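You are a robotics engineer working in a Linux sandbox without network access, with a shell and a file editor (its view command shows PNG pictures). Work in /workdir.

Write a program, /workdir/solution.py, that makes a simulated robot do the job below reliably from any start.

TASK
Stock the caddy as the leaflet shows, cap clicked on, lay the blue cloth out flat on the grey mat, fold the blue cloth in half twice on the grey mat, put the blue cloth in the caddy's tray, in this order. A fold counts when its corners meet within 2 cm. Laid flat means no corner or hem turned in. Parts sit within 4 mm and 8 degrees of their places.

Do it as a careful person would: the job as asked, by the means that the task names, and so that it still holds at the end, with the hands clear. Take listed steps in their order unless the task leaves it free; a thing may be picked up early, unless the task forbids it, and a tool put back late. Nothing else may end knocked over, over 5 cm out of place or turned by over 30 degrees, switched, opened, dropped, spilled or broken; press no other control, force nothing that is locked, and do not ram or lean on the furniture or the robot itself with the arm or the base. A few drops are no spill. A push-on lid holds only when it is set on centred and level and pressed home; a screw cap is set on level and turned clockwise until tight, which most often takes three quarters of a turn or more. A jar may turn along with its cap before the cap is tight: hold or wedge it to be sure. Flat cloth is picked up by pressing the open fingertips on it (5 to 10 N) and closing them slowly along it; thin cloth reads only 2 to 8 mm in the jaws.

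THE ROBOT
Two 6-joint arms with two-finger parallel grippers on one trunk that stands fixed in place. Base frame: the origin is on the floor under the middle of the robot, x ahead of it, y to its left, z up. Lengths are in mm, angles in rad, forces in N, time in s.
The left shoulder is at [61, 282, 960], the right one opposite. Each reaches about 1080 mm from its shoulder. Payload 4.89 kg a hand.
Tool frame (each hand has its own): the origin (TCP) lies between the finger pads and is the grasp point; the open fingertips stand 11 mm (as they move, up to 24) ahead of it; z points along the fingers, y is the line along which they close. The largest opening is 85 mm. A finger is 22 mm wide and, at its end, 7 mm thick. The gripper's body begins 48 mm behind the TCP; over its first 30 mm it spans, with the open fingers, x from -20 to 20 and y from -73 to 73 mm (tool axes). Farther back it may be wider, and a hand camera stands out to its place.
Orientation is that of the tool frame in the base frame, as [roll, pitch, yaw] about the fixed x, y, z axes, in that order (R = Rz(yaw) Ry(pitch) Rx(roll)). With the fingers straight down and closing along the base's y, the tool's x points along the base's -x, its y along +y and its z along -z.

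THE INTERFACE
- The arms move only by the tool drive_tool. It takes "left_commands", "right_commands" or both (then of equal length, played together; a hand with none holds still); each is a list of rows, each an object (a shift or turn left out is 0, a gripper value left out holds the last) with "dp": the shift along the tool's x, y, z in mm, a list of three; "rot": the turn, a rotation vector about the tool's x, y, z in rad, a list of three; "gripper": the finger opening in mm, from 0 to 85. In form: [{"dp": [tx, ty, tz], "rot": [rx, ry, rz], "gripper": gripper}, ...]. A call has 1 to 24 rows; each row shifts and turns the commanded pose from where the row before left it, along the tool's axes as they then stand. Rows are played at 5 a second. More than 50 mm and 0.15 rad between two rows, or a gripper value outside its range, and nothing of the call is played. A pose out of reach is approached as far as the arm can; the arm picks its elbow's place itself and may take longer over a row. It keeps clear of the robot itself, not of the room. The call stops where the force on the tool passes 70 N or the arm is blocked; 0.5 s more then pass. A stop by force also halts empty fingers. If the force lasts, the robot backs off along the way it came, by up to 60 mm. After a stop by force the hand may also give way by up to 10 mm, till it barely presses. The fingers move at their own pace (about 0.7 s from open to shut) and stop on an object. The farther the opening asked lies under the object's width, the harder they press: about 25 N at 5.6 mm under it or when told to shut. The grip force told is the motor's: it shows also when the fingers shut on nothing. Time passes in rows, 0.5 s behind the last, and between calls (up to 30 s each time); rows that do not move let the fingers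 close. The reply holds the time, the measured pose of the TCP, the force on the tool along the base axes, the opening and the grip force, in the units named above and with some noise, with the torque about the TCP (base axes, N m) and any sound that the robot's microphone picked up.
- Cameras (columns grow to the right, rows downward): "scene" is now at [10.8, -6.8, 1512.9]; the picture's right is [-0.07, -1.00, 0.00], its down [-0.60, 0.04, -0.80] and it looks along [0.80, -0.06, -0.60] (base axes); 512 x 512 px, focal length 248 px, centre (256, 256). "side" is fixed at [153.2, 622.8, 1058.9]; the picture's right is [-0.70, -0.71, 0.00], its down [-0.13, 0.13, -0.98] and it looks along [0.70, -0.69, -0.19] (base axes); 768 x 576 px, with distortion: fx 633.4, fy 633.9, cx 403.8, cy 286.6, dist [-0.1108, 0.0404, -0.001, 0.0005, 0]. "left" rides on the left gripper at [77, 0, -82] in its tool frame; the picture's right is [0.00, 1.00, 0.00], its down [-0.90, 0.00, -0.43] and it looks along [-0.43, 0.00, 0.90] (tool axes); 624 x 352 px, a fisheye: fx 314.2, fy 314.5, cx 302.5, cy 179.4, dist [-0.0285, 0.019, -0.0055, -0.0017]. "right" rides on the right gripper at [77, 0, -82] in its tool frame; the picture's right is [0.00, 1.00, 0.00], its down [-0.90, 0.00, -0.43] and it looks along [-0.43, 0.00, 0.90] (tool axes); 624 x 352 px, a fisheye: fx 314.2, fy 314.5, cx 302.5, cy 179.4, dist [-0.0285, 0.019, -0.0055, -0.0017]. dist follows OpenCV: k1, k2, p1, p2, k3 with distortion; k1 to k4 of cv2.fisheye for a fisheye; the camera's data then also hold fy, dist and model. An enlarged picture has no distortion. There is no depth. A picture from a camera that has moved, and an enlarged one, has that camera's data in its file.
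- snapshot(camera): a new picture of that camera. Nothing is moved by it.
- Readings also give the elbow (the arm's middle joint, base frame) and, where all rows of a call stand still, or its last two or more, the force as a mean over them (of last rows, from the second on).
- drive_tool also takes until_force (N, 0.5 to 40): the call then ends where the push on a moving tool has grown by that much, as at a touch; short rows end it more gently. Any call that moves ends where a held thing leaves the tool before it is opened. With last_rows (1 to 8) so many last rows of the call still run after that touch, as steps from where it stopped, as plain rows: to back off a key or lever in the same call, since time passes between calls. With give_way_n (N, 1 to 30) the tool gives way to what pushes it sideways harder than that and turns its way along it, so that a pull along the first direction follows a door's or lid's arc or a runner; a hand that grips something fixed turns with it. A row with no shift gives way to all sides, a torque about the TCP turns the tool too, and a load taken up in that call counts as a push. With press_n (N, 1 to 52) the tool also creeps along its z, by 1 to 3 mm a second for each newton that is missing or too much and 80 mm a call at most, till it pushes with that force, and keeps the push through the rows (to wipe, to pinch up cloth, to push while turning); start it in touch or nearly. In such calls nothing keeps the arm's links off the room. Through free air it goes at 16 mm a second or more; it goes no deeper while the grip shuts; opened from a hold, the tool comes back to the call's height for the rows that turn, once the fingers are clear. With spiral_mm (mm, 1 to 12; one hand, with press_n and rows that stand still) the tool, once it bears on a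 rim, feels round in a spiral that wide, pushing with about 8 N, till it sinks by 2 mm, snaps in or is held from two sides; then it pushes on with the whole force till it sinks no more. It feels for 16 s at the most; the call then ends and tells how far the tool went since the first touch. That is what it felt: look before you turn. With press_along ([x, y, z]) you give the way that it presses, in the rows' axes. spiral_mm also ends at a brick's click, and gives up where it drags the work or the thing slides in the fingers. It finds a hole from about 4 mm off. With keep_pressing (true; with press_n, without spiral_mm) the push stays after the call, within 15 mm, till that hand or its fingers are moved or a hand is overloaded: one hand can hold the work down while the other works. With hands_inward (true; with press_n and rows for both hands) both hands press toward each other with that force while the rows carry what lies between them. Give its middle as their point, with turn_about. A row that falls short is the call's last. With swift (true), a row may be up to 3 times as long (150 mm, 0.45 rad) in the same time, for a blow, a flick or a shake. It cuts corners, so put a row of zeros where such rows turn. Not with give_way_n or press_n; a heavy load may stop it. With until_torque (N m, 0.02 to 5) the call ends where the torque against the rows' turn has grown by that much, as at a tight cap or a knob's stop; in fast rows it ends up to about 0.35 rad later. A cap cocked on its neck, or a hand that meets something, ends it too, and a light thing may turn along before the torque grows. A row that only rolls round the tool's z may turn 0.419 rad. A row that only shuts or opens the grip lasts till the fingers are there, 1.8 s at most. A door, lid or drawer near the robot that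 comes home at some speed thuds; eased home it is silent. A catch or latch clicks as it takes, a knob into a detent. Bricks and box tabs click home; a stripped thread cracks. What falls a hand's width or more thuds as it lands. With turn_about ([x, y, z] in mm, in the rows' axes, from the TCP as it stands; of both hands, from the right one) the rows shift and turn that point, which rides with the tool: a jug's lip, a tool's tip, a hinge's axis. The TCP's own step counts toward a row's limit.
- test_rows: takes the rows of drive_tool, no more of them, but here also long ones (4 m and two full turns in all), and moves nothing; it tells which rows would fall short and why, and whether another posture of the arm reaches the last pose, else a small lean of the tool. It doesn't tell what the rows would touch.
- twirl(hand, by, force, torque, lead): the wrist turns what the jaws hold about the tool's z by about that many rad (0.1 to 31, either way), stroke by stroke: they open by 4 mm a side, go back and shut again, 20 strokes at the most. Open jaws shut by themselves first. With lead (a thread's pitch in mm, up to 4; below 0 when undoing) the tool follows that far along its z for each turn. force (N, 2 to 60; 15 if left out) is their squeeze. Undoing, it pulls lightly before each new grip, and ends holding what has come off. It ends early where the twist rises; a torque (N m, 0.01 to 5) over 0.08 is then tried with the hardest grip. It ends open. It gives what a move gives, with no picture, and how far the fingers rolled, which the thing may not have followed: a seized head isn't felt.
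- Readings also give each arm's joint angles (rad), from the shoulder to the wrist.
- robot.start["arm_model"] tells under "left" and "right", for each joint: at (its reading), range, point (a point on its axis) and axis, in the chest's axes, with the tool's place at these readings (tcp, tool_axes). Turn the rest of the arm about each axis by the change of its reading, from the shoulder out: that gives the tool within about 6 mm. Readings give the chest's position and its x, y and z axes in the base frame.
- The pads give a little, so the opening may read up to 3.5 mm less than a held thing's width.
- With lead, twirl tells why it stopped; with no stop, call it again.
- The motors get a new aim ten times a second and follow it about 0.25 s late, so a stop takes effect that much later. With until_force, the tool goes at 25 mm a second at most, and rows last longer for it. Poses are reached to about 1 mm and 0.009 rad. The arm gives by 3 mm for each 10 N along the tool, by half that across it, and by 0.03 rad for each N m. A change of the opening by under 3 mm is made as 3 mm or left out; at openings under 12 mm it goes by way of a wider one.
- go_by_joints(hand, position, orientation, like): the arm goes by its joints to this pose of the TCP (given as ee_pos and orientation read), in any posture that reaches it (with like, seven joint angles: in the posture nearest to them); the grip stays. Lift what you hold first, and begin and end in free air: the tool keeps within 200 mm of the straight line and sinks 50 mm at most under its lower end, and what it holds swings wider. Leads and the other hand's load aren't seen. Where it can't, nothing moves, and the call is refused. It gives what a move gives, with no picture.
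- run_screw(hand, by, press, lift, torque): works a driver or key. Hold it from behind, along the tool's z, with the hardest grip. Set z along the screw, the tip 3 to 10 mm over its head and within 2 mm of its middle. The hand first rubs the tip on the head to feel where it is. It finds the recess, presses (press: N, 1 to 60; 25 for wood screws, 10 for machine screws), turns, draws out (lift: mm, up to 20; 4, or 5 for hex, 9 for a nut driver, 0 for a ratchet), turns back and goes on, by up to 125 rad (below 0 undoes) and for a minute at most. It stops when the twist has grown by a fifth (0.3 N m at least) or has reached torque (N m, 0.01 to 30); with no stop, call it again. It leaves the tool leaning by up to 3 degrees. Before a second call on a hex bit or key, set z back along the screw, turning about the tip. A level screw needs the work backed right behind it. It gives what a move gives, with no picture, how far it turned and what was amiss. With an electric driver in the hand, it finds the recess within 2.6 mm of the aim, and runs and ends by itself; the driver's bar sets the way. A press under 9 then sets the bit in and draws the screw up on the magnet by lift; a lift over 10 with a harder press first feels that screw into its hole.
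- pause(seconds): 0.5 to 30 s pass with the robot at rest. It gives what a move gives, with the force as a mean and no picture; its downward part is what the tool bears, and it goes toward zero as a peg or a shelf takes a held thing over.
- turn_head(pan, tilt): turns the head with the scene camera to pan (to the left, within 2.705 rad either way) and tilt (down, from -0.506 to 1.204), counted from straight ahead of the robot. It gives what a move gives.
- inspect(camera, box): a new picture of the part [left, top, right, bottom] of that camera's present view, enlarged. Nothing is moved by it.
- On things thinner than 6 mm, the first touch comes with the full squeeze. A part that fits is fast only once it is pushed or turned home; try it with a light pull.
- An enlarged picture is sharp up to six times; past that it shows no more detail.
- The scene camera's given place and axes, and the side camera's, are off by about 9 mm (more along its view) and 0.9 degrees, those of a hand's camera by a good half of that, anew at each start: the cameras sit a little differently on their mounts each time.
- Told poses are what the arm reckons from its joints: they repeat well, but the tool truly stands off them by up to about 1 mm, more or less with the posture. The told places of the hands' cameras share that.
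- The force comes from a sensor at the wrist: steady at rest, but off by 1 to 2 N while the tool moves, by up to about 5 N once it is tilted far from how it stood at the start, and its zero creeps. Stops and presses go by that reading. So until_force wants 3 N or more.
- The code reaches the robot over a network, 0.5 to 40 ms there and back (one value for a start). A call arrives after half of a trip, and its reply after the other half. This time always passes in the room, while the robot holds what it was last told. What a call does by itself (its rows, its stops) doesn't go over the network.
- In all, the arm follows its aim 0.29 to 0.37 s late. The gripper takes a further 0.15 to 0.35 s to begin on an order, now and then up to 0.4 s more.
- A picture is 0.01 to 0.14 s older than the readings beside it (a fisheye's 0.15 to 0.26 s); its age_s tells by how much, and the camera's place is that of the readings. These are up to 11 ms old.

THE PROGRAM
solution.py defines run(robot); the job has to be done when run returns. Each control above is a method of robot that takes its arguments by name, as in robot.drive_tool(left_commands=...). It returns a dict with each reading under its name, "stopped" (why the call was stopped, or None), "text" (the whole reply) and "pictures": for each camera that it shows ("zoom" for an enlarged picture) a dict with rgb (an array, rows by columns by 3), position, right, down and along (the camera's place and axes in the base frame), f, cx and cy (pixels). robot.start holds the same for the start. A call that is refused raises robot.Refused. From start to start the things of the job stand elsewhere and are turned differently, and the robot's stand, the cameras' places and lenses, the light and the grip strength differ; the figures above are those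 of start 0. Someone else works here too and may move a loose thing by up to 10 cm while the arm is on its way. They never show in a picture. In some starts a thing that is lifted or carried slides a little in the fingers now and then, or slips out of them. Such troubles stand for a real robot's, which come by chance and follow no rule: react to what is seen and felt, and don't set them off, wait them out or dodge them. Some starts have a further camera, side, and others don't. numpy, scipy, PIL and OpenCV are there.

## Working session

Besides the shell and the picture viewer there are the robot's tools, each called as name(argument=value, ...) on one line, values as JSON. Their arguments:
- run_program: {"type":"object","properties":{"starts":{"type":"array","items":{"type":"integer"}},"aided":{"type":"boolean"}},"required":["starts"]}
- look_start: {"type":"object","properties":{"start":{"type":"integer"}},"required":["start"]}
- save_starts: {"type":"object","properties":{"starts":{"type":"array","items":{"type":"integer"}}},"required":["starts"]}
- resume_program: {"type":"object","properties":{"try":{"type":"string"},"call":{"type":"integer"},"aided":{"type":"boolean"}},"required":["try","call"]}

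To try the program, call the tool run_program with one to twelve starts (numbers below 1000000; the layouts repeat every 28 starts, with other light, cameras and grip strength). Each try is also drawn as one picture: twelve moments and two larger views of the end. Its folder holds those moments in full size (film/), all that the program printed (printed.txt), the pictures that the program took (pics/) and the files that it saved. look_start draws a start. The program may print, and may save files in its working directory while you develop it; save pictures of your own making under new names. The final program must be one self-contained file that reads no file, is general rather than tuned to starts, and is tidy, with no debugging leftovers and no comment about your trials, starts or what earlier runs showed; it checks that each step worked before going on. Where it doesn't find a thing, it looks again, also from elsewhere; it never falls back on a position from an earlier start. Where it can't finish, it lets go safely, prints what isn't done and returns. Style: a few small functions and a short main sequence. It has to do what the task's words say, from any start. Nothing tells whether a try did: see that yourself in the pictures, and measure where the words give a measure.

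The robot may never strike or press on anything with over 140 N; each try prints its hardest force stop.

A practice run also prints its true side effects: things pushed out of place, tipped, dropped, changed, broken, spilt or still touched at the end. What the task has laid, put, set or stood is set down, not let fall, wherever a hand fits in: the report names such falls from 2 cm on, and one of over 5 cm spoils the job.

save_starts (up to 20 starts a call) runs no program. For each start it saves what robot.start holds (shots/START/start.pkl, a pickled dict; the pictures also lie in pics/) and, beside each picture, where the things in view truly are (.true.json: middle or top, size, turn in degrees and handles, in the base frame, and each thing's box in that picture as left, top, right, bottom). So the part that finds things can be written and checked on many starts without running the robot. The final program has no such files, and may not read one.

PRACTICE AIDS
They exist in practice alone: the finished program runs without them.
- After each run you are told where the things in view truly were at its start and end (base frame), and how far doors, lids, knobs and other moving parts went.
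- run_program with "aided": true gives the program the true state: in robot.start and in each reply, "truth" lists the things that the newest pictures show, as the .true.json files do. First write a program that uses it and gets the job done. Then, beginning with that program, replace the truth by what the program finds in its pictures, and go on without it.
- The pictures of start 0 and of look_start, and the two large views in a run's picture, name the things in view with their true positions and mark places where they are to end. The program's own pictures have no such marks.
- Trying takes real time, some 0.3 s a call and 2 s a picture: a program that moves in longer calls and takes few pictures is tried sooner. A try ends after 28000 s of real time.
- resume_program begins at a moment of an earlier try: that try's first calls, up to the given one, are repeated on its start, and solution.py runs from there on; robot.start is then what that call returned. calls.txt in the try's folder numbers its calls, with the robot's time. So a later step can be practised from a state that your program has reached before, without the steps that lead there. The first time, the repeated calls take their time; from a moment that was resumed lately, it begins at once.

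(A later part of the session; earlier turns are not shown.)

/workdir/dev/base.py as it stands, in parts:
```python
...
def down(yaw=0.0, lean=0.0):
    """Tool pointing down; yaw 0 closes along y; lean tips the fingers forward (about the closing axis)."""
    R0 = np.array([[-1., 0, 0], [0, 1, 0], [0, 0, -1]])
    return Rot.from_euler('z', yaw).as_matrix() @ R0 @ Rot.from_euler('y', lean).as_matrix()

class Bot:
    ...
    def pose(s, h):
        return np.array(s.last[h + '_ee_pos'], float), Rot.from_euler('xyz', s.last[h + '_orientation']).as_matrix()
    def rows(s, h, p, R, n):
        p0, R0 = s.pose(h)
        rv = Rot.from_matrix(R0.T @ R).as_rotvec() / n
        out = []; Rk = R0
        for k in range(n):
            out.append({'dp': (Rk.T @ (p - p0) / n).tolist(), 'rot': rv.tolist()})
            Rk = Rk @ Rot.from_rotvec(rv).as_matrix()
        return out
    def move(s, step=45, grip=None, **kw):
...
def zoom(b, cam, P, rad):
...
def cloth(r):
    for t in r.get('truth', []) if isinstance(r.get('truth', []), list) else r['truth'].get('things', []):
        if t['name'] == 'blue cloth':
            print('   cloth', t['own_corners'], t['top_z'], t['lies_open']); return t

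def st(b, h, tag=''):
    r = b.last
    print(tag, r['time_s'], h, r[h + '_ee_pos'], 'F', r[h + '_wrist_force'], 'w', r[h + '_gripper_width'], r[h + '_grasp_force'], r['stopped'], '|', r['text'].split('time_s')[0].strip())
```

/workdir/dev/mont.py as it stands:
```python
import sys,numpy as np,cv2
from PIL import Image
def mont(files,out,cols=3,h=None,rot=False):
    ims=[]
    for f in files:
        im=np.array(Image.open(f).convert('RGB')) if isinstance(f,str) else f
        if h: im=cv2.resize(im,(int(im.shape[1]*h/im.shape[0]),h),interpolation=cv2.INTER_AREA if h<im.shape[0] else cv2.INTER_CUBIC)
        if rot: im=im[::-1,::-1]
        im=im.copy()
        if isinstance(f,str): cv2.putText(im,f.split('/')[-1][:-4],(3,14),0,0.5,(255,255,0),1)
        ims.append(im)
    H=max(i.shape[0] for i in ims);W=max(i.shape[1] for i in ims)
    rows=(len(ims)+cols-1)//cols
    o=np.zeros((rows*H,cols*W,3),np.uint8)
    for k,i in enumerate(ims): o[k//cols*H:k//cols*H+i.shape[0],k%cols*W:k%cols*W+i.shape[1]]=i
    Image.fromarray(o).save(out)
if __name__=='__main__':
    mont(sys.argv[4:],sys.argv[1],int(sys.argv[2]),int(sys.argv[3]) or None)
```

View /workdir/view/a.png

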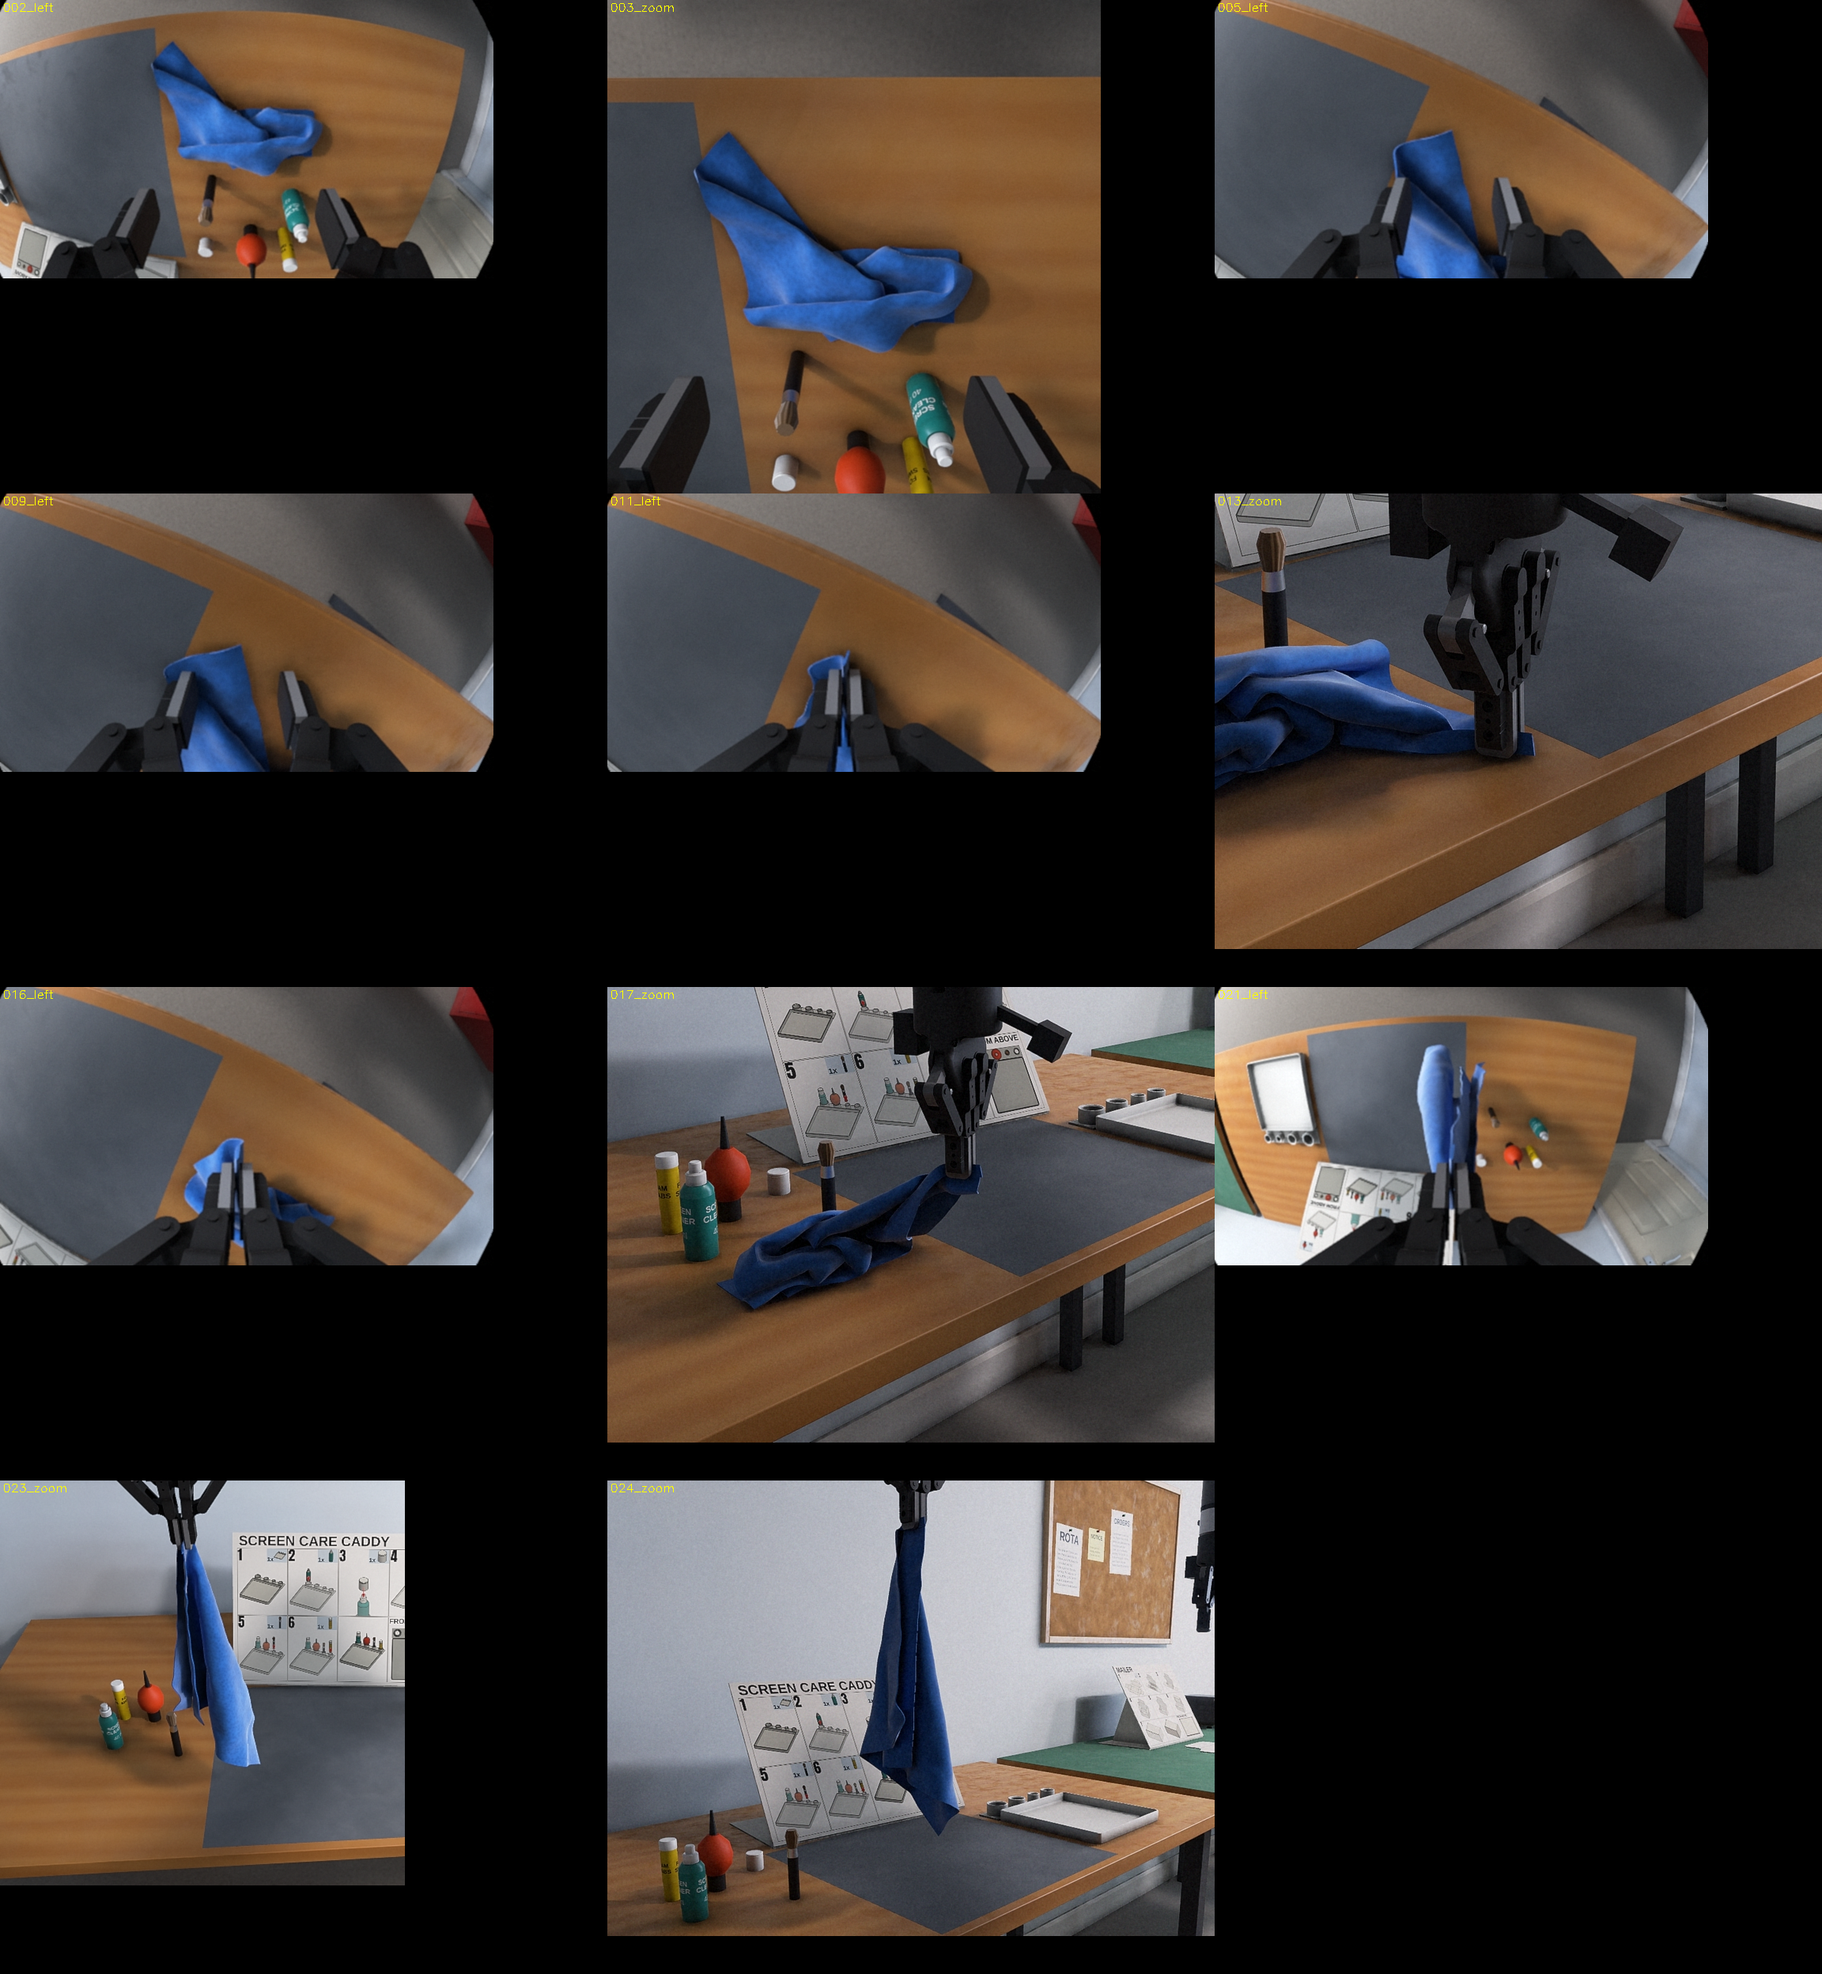

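```bash
cd /workdir; pip list 2>/dev/null | head -50; which gcc g++ cc clang; cat runs/004_start0/calls.txt | tail -8; cat >> dev/base.py <<'E'

def path(b, wp, step=25, grip=None, **kw):
    """wp: list of dicts hand->(p,R); one continuous motion."""
    hs = list(wp[0]); cur = {h: b.pose(h) for h in hs}; rows = {h: [] for h in hs}
    for w in wp:
        n = 1
        for h in hs:
            n = max(n, int(np.ceil(np.linalg.norm(np.array(w[h][0]) - cur[h][0]) / w.get('step', step))), int(np.ceil(Rot.from_matrix(cur[h][1].T @ w[h][1]).magnitude() / 0.14)))
        for h in hs:
            p0, Rk = cur[h]; p, R = np.array(w[h][0], float), w[h][1]
            rv = Rot.from_matrix(Rk.T @ R).as_rotvec() / n
            for k in range(n):
                rows[h].append({'dp': (Rk.T @ (p - p0) / n).tolist(), 'rot': rv.tolist()})
                Rk = Rk @ Rot.from_rotvec(rv).as_matrix()
            cur[h] = (p, R)
    if grip is not None:
        for h in hs: rows[h][0]['gripper'] = grip
    for i in range(0, len(rows[hs[0]]), 24):
        b.last = b.r.drive_tool(**{h + '_commands': v[i:i + 24] for h, v in rows.items()}, **kw)
        if b.last['stopped']: print('stopped', b.last['stopped']); break

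def tip(w):
    return 11 + 13 * (1 - (w / 85.) ** 2.6)

def pinch(b, h, p, R, w=40, z0=740, f=6):
    p = np.array([p[0], p[1], z0]) - R[:, 2] * tip(w)
    b.move(**{h: (p + [0, 0, 30], R)}, grip=w)
    b.move(**{h: (p + [0, 0, 5], R)})
    b.last = b.r.drive_tool(**{h + '_commands': [{}] * 2}, press_n=f); st(b, h, 'press')
    b.last = b.r.drive_tool(**{h + '_commands': [{'gripper': float(g)} for g in list(np.arange(w - 7, 0, -7)) + [0, 0]]}, press_n=f); st(b, h, 'close')
E
cat > /tmp/e1.py <<'E'
def run(robot):
    b = Bot(robot)
    R=down()
    path(b,[{'left':([750,-100,1190],R)},{'left':([750,-90,1140],R)},{'left':([750,300,790],R)},{'left':([750,350,775],R)}],step=30)
    st(b,'left')
    zoom(b,'scene',[750,130,740],280)
    b.move(right=([720,20,1000],down()))
    r=robot.snapshot(camera='right'); cloth(r)
    robot.inspect(camera='right',box=[200,0,560,300])
E
cat dev/base.py /tmp/e1.py > solution.py
```

```text
14 12.7 s snapshot
15 12.8 s inspect
16 16.4 s drive_tool
17 18.9 s pause
18 18.9 s snapshot
19 19.0 s snapshot
20 19.0 s inspect
21 19.0 s inspect
which: no gcc in (/usr/local/sbin:/usr/local/bin:/usr/sbin:/usr/bin:/sbin:/bin)
which: no g++ in (/usr/local/sbin:/usr/local/bin:/usr/sbin:/usr/bin:/sbin:/bin)
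which: no cc in (/usr/local/sbin:/usr/local/bin:/usr/sbin:/usr/bin:/sbin:/bin)
which: no clang in (/usr/local/sbin:/usr/local/bin:/usr/sbin:/usr/bin:/sbin:/bin)
```

resume_program(try="004_start0", call=21, aided=true)

```text
start 0: the program ran to its end; ended at 27 s after 7 calls; force stops 0; side effects: cc cloth is still touched; picture: runs/005_start0/film.png
truly, at the start (base frame, mm): screen cleaner middle [870.0, 331.0, 786.0], turned -112.0 degrees; dust blower middle [939.0, 270.0, 796.0], turned -98.0 degrees; lens brush middle [836.0, 212.0, 787.0], turned -99.0 degrees; swab tube middle [947.0, 328.0, 781.0], turned -90.0 degrees; sprayer cap middle [975.0, 194.0, 753.0], turned -81.0 degrees; blue cloth middle [756.0, 256.0, 757.0], its own corners [[801.0, 354.0, 741.0], [755.0, 279.0, 741.0], [644.0, 172.0, 741.0], [820.0, 243.0, 741.0]], 21% lying open; grey mat top [825.0, -50.0, 740.0], turned -90.0 degrees; caddy's tray top [775.0, -372.0, 744.0], turned -90.0 degrees; screen care caddy middle [800.0, -372.0, 753.0], turned -90.0 degrees
truly, at the end (base frame, mm): screen cleaner middle [870.0, 331.0, 786.0], turned -112.0 degrees; dust blower middle [939.0, 270.0, 796.0], turned -98.0 degrees; lens brush middle [836.0, 212.0, 787.0], turned -99.0 degrees; swab tube middle [947.0, 328.0, 781.0], turned -90.0 degrees; sprayer cap middle [975.0, 194.0, 753.0], turned -81.0 degrees; blue cloth middle [739.0, 161.0, 901.0], its own corners [[743.0, 77.0, 741.0], [700.0, 214.0, 859.0], [700.0, 166.0, 1090.0], [716.0, 177.0, 819.0]], 12% lying open; grey mat top [825.0, -50.0, 740.0], turned -90.0 degrees; caddy's tray top [775.0, -372.0, 744.0], turned -90.0 degrees; leaflet middle [1110.0, -91.0, 873.0], turned -95.0 degrees
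 22.4 left [720.2, 165.1, 1113.8] F [0.1, 0.5, -0.1] w 2.3 24.5 None | 
   cloth [[743.0, 77.0, 741.0], [709.0, 240.0, 865.0], [700.0, 166.0, 1090.0], [714.0, 199.0, 821.0]] 1101.0 0.13
   cloth [[743.0, 77.0, 741.0], [700.0, 214.0, 859.0], [700.0, 166.0, 1090.0], [716.0, 177.0, 819.0]] 1100.0 0.12
```

```bash
cd /workdir; cat runs/005_start0/printed.txt; cat runs/005_start0/calls.txt | tail -9; cat runs/004_start0/calls.txt | head -14; ls runs/005_start0/pics
```

```text
 22.4 left [720.2, 165.1, 1113.8] F [0.1, 0.5, -0.1] w 2.3 24.5 None | 
   cloth [[743.0, 77.0, 741.0], [709.0, 240.0, 865.0], [700.0, 166.0, 1090.0], [714.0, 199.0, 821.0]] 1101.0 0.13
   cloth [[743.0, 77.0, 741.0], [700.0, 214.0, 859.0], [700.0, 166.0, 1090.0], [716.0, 177.0, 819.0]] 1100.0 0.12
20 19.0 s inspect
21 19.0 s inspect
22 20.5 s drive_tool
23 22.4 s drive_tool
24 22.4 s snapshot
25 22.5 s inspect
26 26.6 s drive_tool
27 26.6 s snapshot
28 26.6 s inspect
1 2.3 s drive_tool
2 2.3 s snapshot
3 2.4 s inspect
4 4.0 s drive_tool
5 4.0 s snapshot
6 6.1 s drive_tool
7 7.3 s drive_tool
8 7.3 s snapshot
9 11.0 s drive_tool
10 11.0 s snapshot
11 11.0 s snapshot
12 11.0 s inspect
13 12.7 s drive_tool
14 12.7 s snapshot
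025_zoom.json
025_zoom.png
028_scene.json
028_scene.png
029_zoom.json
029_zoom.png
031_right.json
031_right.png
032_zoom.json
032_zoom.png
```

```bash
cd /workdir; cat >> dev/base.py <<'E'

def stretch_of(h, p, R):
    """Distance from the shoulder to the first wrist joint (the arm is straight at 817)."""
    s = 1 if h == 'left' else -1
    W = np.array(p, float) - 242 * R[:, 2] - [60, 420 * s, 960]
    a = np.arctan2(W[1], W[0]) + s * np.arcsin(min(1, 127 / np.hypot(W[0], W[1])))
    n = np.array([-np.sin(a), np.cos(a), 0])
    e = np.cross(R[:, 2], n); e /= np.linalg.norm(e)
    J = W - 100 * e
    return np.linalg.norm(J - n * (J @ n))
E
sed -i "s/if b.last\['stopped'\]: print('stopped', b.last\['stopped'\]); break/note = b.last['text'].split('time_s')[0].strip()\n        if note: print('NOTE', note)\n        if b.last['stopped']: print('stopped', b.last['stopped']); break/" dev/base.py
python3 -c "
exec(open('dev/base.py').read())
print(stretch_of('left',[598.8,290.6,1079.1],down()), np.hypot(497.7-61.2,361.2))
print(stretch_of('right',[534.2,-169.8,1034.4],down()), np.hypot(np.hypot(466.2-60,-316.5+420),316.6))
for p in ([750,-100,1190],[750,-100,1140],[720,-50,1140],[700,120,1220],[940,100,764],[940,-200,764],[640,-200,764],[800,-200,764]):
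  print(p,[[round(stretch_of(h,p,down(y,-l))) for l in (0,0.3,0.6)] for h,y in (('left',-0.5),('right',0.5))])
"
cat > /tmp/e1.py <<'E'
def run(robot):
    b = Bot(robot)
    R=down(0,-0.6)
    path(b,[{'left':([750,-100,1190],R)},{'left':([750,-90,1140],R)},{'left':([750,300,790],down())},{'left':([750,350,775],down())}],step=30)
    print(b.last['text'])
    st(b,'left')
    zoom(b,'scene',[750,130,740],280)
    b.move(right=([720,20,1000],down()))
    r=robot.snapshot(camera='right'); cloth(r)
    robot.inspect(camera='right',box=[200,0,560,300])
E
cat dev/base.py /tmp/e1.py > solution.py
```

```text
568.7177341213904 566.5665803769227
526.5602196869876 525.305863283478
[750, -100, 1190] [[890, 812, 737], [803, 725, 647]]
[750, -100, 1140] [[865, 786, 713], [775, 696, 620]]
[720, -50, 1140] [[818, 739, 664], [772, 693, 616]]
[700, 120, 1220] [[779, 701, 622], [884, 807, 731]]
[940, 100, 764] [[829, 760, 709], [915, 847, 796]]
[940, -200, 764] [[970, 902, 851], [799, 732, 682]]
[640, -200, 764] [[741, 675, 628], [509, 439, 386]]
[800, -200, 764] [[858, 791, 741], [663, 594, 543]]
```

resume_program(try="004_start0", call=21, aided=true)

```text
start 0: the program ran to its end; ended at 30 s after 7 calls; force stops 0; side effects: cc cloth is still touched; picture: runs/006_start0/film.png
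truly, at the start (base frame, mm): screen cleaner middle [870.0, 331.0, 786.0], turned -112.0 degrees; dust blower middle [939.0, 270.0, 796.0], turned -98.0 degrees; lens brush middle [836.0, 212.0, 787.0], turned -99.0 degrees; swab tube middle [947.0, 328.0, 781.0], turned -90.0 degrees; sprayer cap middle [975.0, 194.0, 753.0], turned -81.0 degrees; blue cloth middle [756.0, 256.0, 757.0], its own corners [[801.0, 354.0, 741.0], [755.0, 279.0, 741.0], [644.0, 172.0, 741.0], [820.0, 243.0, 741.0]], 21% lying open; grey mat top [825.0, -50.0, 740.0], turned -90.0 degrees; caddy's tray top [775.0, -372.0, 744.0], turned -90.0 degrees; screen care caddy middle [800.0, -372.0, 753.0], turned -90.0 degrees
truly, at the end (base frame, mm): screen cleaner middle [870.0, 331.0, 786.0], turned -112.0 degrees; dust blower middle [939.0, 270.0, 796.0], turned -98.0 degrees; lens brush middle [836.0, 212.0, 787.0], turned -99.0 degrees; swab tube middle [947.0, 328.0, 781.0], turned -90.0 degrees; sprayer cap middle [975.0, 194.0, 753.0], turned -81.0 degrees; blue cloth middle [764.0, 170.0, 751.0], its own corners [[712.0, -7.0, 742.0], [767.0, 184.0, 741.0], [729.0, 351.0, 752.0], [787.0, 89.0, 741.0]], 34% lying open; grey mat top [825.0, -50.0, 740.0], turned -90.0 degrees; caddy's tray top [775.0, -372.0, 744.0], turned -90.0 degrees; leaflet middle [1110.0, -91.0, 873.0], turned -95.0 degrees
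time_s: 26.4
left_ee_pos: [749.5, 350.1, 774.9]
left_orientation: [-3.14, -0.002, -3.141]
left_wrist_force: [-0.2, 0.4, -0.4]
left_torque: [-0.08, -0.03, 0.03]
left_gripper_width: 2.3
left_grasp_force: 24.9
left_joint angles: [-0.094, 0.735, 0.0, 1.553, 2.288, 1.571, -0.094]
left_elbow: [344.8, 439.9, 1274.9]
right_ee_pos: [600.2, -499.2, 1100.3]
right_orientation: [-3.141, 0.0, 3.14]
right_wrist_force: [-0.2, 0.1, 0.2]
right_torque: [-0.02, -0.04, 0.0]
right_gripper_width: 85.0
right_grasp_force: 0.2
right_joint angles: [-0.394, 0.093, 0.0, 1.583, 1.676, 1.571, -0.393]
right_elbow: [98.9, -429.2, 1382.9]
left joints allow a turn about the tool's z of: [2.967, -3.142]
chest position: [-0.1, 0.1, 959.9]
chest axes: [[1.0, 0.0, 0.0], [0.0, 1.0, 0.0], [0.0, 0.0, 1.0]]
head pan, tilt: [-0.07, 0.648]
 26.4 left [749.5, 350.1, 774.9] F [-0.2, 0.4, -0.4] w 2.3 24.9 None | 
   cloth [[712.0, -7.0, 742.0], [767.0, 184.0, 741.0], [729.0, 351.0, 752.0], [787.0, 89.0, 741.0]] 772.0 0.34
   cloth [[712.0, -7.0, 742.0], [767.0, 184.0, 741.0], [729.0, 351.0, 752.0], [787.0, 89.0, 741.0]] 772.0 0.34
```

```bash
cd /workdir; P=runs/006_start0/pics; python3 dev/mont.py view/a.png 3 0 $(ls $P/*.png | tail -3)
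```

```text
(no output)
```

View /workdir/view/a.png

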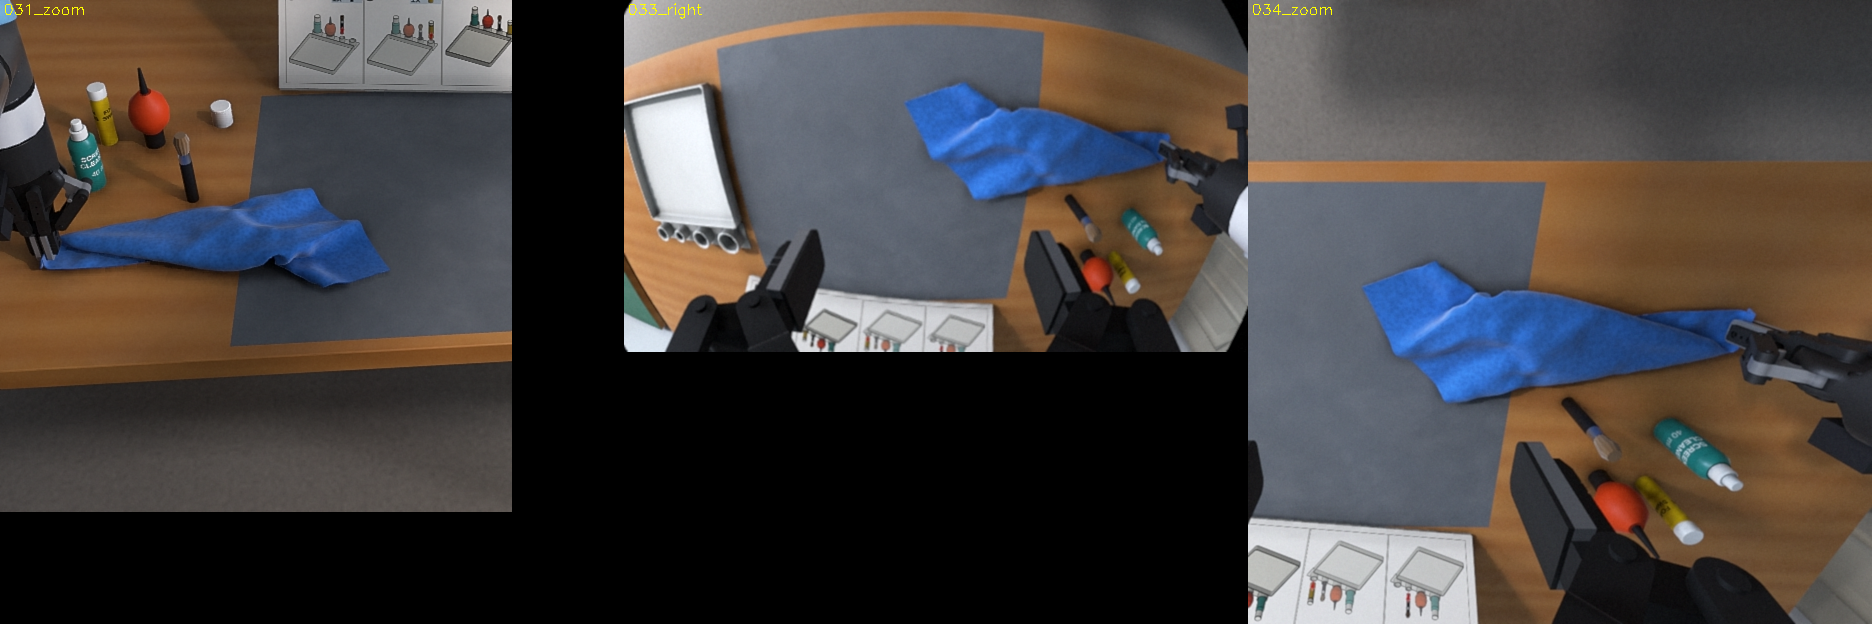

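```bash
cd /workdir; tail -3 runs/006_start0/calls.txt; cat > /tmp/e1.py <<'E'
def run(robot):
    b = Bot(robot)
    RR=down(np.pi/2); RL=down(-np.pi/2)
    b.move(right=([760,25,850],RR))
    pinch(b,'right',[764,22],RR,w=36)
    robot.snapshot(camera='right')
    zoom(b,'side',[764,22,760],80)
    path(b,[{'left':([740,340,790],RL),'right':([760,22,790],RR)},{'left':([700,130,1080],RL),'right':([700,-150,1080],RR)}],step=30)
    st(b,'left');st(b,'right')
    for k in range(6):
        b.move(right=([700,-165-8*k,1080],RR))
        b.last=robot.pause(seconds=0.5)
        st(b,'left');st(b,'right')
        if b.last['right_wrist_force'][1]-b.last['left_wrist_force'][1]>3: break
    zoom(b,'scene',[700,0,950],280)
    zoom(b,'side',[700,0,950],280)
    yr=b.pose('right')[0][1]
    L=lambda x,z,l=0:{'left':([x,130,z],Rot.from_euler('y',-l).as_matrix()@RL),'right':([x,yr,z],Rot.from_euler('y',-l).as_matrix()@RR)}
    path(b,[L(900,1060,0.6),L(900,1000,0.6),L(700,800),L(660,775)],step=25)
    st(b,'left');st(b,'right')
    zoom(b,'scene',[780,-30,740],280)
    zoom(b,'side',[780,-30,740],280)
    robot.snapshot(camera='right')
E
cat dev/base.py /tmp/e1.py > solution.py
```

```text
26 29.7 s drive_tool
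27 29.7 s snapshot
28 29.7 s inspect
```

resume_program(try="006_start0", call=28, aided=true)

```text
start 0: the program ran to its end; ended at 63 s after 30 calls; force stops 0; side effects: cc cloth is still touched; picture: runs/007_start0/film.png
truly, at the start (base frame, mm): screen cleaner middle [870.0, 331.0, 786.0], turned -112.0 degrees; dust blower middle [939.0, 270.0, 796.0], turned -98.0 degrees; lens brush middle [836.0, 212.0, 787.0], turned -99.0 degrees; swab tube middle [947.0, 328.0, 781.0], turned -90.0 degrees; sprayer cap middle [975.0, 194.0, 753.0], turned -81.0 degrees; blue cloth middle [756.0, 256.0, 757.0], its own corners [[801.0, 354.0, 741.0], [755.0, 279.0, 741.0], [644.0, 172.0, 741.0], [820.0, 243.0, 741.0]], 21% lying open; grey mat top [825.0, -50.0, 740.0], turned -90.0 degrees; caddy's tray top [775.0, -372.0, 744.0], turned -90.0 degrees; screen care caddy middle [800.0, -372.0, 753.0], turned -90.0 degrees
truly, at the end (base frame, mm): screen cleaner middle [870.0, 331.0, 786.0], turned -112.0 degrees; dust blower middle [939.0, 270.0, 796.0], turned -98.0 degrees; lens brush middle [836.0, 212.0, 787.0], turned -99.0 degrees; swab tube middle [947.0, 328.0, 781.0], turned -90.0 degrees; sprayer cap middle [975.0, 194.0, 753.0], turned -81.0 degrees; blue cloth middle [724.0, -45.0, 746.0], its own corners [[688.0, -239.0, 741.0], [824.0, -64.0, 748.0], [662.0, 149.0, 752.0], [870.0, -26.0, 741.0]], 52% lying open; grey mat top [825.0, -50.0, 740.0], turned -90.0 degrees; caddy's tray top [775.0, -372.0, 744.0], turned -90.0 degrees; screen care caddy middle [800.0, -372.0, 753.0], turned -90.0 degrees
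press 35.7 right [764.6, 22.2, 764.3] F [0.6, -0.1, 3.2] w 35.9 0.1 None | 
close 38.9 right [764.6, 23.0, 765.3] F [-1.4, -0.3, 6.0] w 2.0 25.1 None | 
   cloth [[732.0, -10.0, 742.0], [767.0, 185.0, 741.0], [729.0, 351.0, 752.0], [787.0, 89.0, 741.0]] 773.0 0.33
 45.3 left [699.7, 129.3, 1079.1] F [0.4, 0.5, -1.3] w 2.3 24.6 None | 
 45.3 right [701.3, -151.0, 1076.5] F [-0.4, 0.4, 0.0] w 2.0 24.6 None | 
 47.2 left [699.4, 130.0, 1079.4] F [0.6, 0.4, -1.1] w 2.3 24.5 None | 
 47.2 right [699.8, -165.2, 1080.4] F [-0.5, 0.6, -0.3] w 2.0 25.3 None | 
 49.1 left [699.4, 129.9, 1079.4] F [1.0, 0.3, -1.0] w 2.3 24.5 None | 
 49.1 right [699.8, -172.9, 1079.8] F [-0.4, 0.5, -0.2] w 2.0 24.9 None | 
 51.0 left [699.5, 129.9, 1079.4] F [1.0, 0.0, -0.8] w 2.3 24.8 None | 
 51.0 right [700.2, -181.3, 1080.7] F [0.0, 0.2, -0.2] w 2.0 24.6 None | 
 52.8 left [699.5, 129.9, 1079.4] F [1.0, 0.1, -1.0] w 2.3 24.8 None | 
 52.8 right [699.7, -188.3, 1079.4] F [-0.2, 0.1, 0.0] w 2.0 24.9 None | 
 54.7 left [699.5, 129.8, 1079.4] F [1.0, 0.1, -0.4] w 2.3 24.5 None | 
 54.7 right [699.6, -197.4, 1080.1] F [-0.4, 0.7, 0.0] w 2.0 25.1 None | 
 56.5 left [699.5, 129.9, 1079.4] F [0.9, 0.2, -0.6] w 2.3 24.6 None | 
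 56.5 right [700.4, -204.7, 1079.8] F [0.3, 0.5, -0.3] w 2.0 24.7 None | 
   cloth [[702.0, -234.0, 1019.0], [719.0, -66.0, 901.0], [700.0, 149.0, 1056.0], [682.0, -31.0, 850.0]] 1078.0 0.17
   cloth [[701.0, -234.0, 1019.0], [719.0, -66.0, 901.0], [700.0, 149.0, 1056.0], [682.0, -31.0, 850.0]] 1078.0 0.17
 63.2 left [660.7, 129.9, 775.3] F [-0.1, 0.5, 0.0] w 2.3 25.2 None | 
 63.2 right [660.8, -205.1, 774.9] F [0.0, 0.2, 0.7] w 2.0 24.8 None | 
   cloth [[688.0, -239.0, 741.0], [824.0, -64.0, 748.0], [662.0, 149.0, 752.0], [870.0, -26.0, 741.0]] 773.0 0.52
   cloth [[688.0, -239.0, 741.0], [824.0, -64.0, 748.0], [662.0, 149.0, 752.0], [870.0, -26.0, 741.0]] 773.0 0.52
```

```bash
cd /workdir; P=runs/007_start0/pics; ls $P/*.png; python3 dev/mont.py view/a.png 3 500 $(ls $P/*.png | grep -v _side | grep -v _scene | tail -7)
```

```text
runs/007_start0/pics/036_zoom.png
runs/007_start0/pics/043_right.png
runs/007_start0/pics/044_side.png
runs/007_start0/pics/045_zoom.png
runs/007_start0/pics/063_scene.png
runs/007_start0/pics/064_zoom.png
runs/007_start0/pics/065_zoom.png
runs/007_start0/pics/069_zoom.png
runs/007_start0/pics/070_zoom.png
runs/007_start0/pics/071_right.png
```

View /workdir/view/a.png

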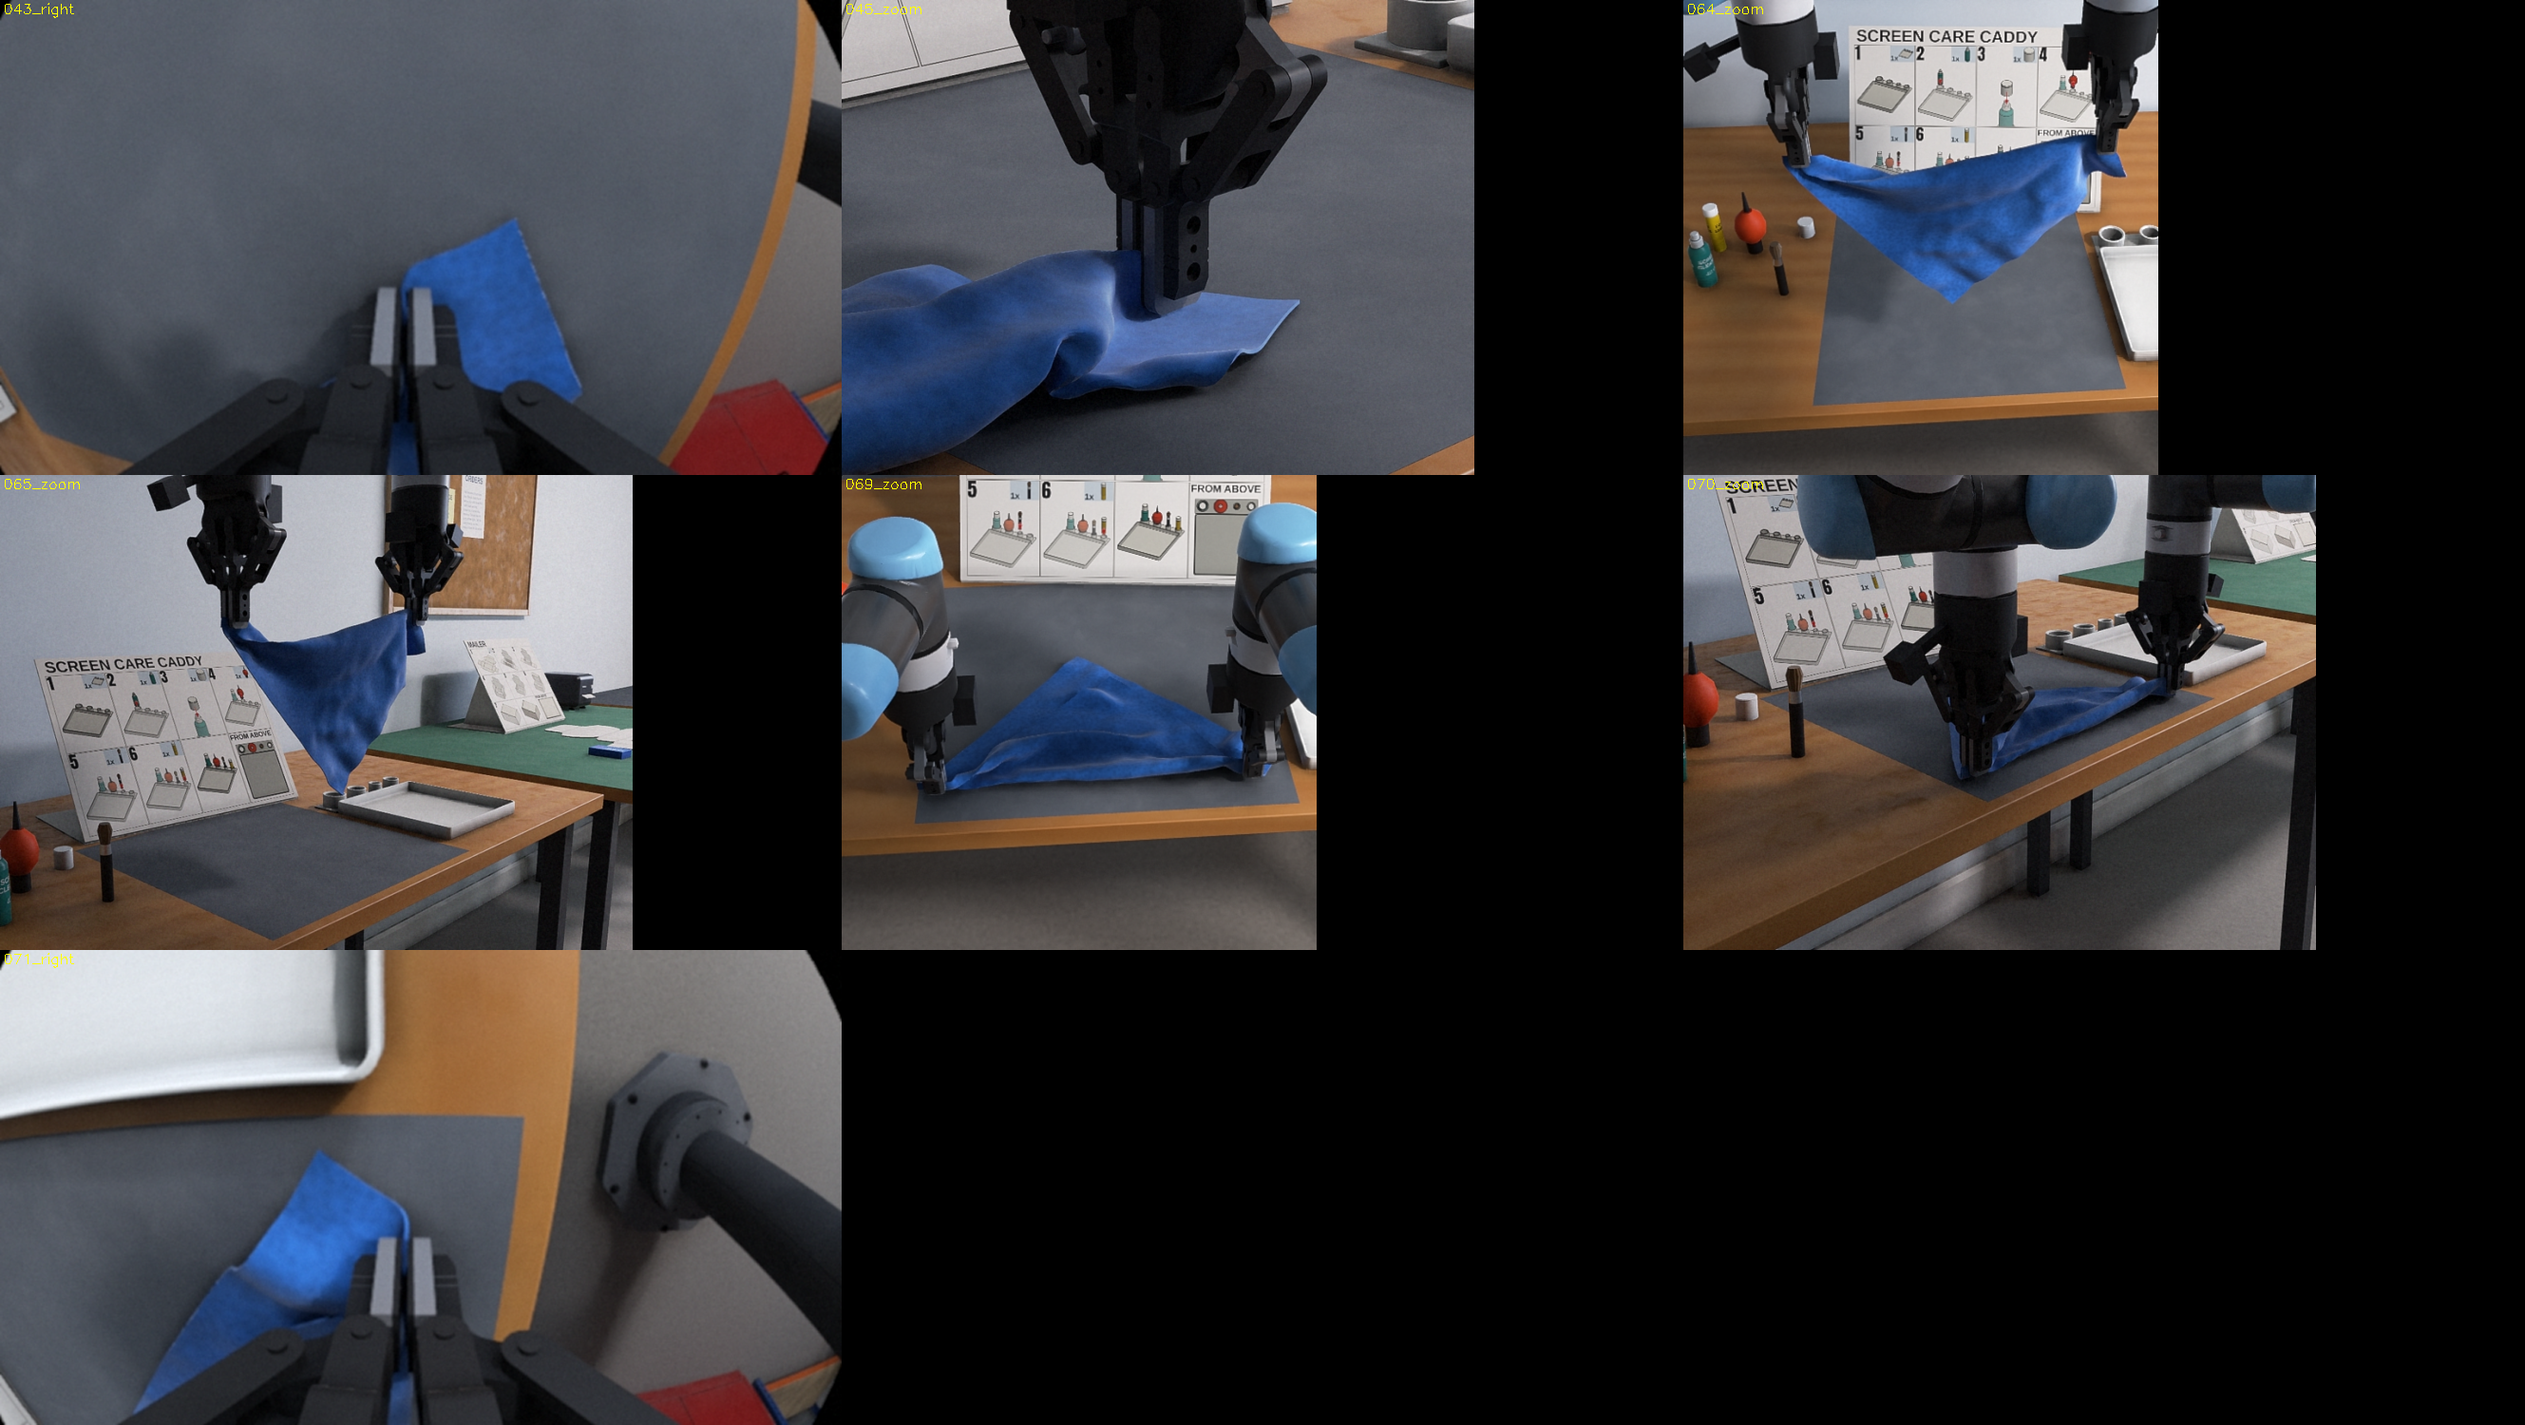

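```bash
cd /workdir; tail -1 runs/007_start0/calls.txt; cat >> dev/base.py <<'E'

def both(b, rows, **kw):
    b.last = b.r.drive_tool(**{h + '_commands': v for h, v in rows.items()}, **kw)
    note = b.last['text'].split('time_s')[0].strip()
    if note or b.last['stopped']: print('NOTE', note, b.last['stopped'])

def pinch2(b, tg, w=36, z0=740, f=6, dw=6):
    P = {h: (np.array([p[0], p[1], z0]) - R[:, 2] * tip(w), R) for h, (p, R) in tg.items()}
    path(b, [{h: (p + [0, 0, 40], R) for h, (p, R) in P.items()} | {}, {h: (p + [0, 0, 4], R) for h, (p, R) in P.items()}], step=40, grip=w)
    both(b, {h: [{}] * 2 for h in tg}, press_n=f)
    for h in tg: st(b, h, 'press')
    both(b, {h: [{'gripper': float(g)} for g in list(np.arange(w - dw, 0, -dw)) + [0, 0]] for h in tg}, press_n=f)
    for h in tg: st(b, h, 'close')

def jaws(b, h):
    b.r.inspect(camera=h, box=[242, 170, 362, 290])

def truth(b):
    return np.array(cloth(b.r.snapshot(camera='scene'))['own_corners'])

def up(b, dz, hs=('left', 'right'), **kw):
    b.move(**{h: (b.pose(h)[0] + [0, 0, dz], b.pose(h)[1]) for h in hs}, **kw)

def unit(v): return np.array(v, float) / np.linalg.norm(v)

def tilt(R, ang, yaw=0):
    return Rot.from_rotvec(-ang * np.array([-np.sin(yaw), np.cos(yaw), 0])).as_matrix() @ R
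E
cat > /tmp/e1.py <<'E'
def run(robot):
    b = Bot(robot)
    up(b,-8)
    both(b,{h:[{'gripper':40}] for h in ('left','right')})
    up(b,100)
    c=truth(b)
    zoom(b,'scene',[780,-30,740],280)
    D,C,A=c[3,:2],c[0,:2],c[2,:2]
    e=unit(D-C); n=np.array([-e[1],e[0]]); n*=np.sign(n@(A-C))
    a=np.arctan2(e[1],e[0])
    RL=down(a-np.pi); RR=down(a)
    print(e,n,a)
    pl=D-e*16+n*12; pr=C+e*16+n*12
    b.move(left=([*pl,860],RL),right=([*pr,860],RR))
    pinch2(b,{'left':(pl,RL),'right':(pr,RR)})
    jaws(b,'left');jaws(b,'right')
    d=np.linalg.norm(pl-pr)
    RR=down(np.pi/2); RL=down(-np.pi/2)
    L=lambda x,z,l=0,d=d:{'left':([x,-50+d/2,z],tilt(RL,l)),'right':([x,-50-d/2,z],tilt(RR,l))}
    up(b,100,step=25)
    path(b,[L(740,1100)],step=25)
    b.last=robot.pause(seconds=1); st(b,'left');st(b,'right')
    jaws(b,'left');jaws(b,'right')
    zoom(b,'scene',[740,-50,950],280)
    zoom(b,'side',[740,-50,950],280)
E
cat dev/base.py /tmp/e1.py > solution.py
```

```text
58 63.3 s snapshot
```

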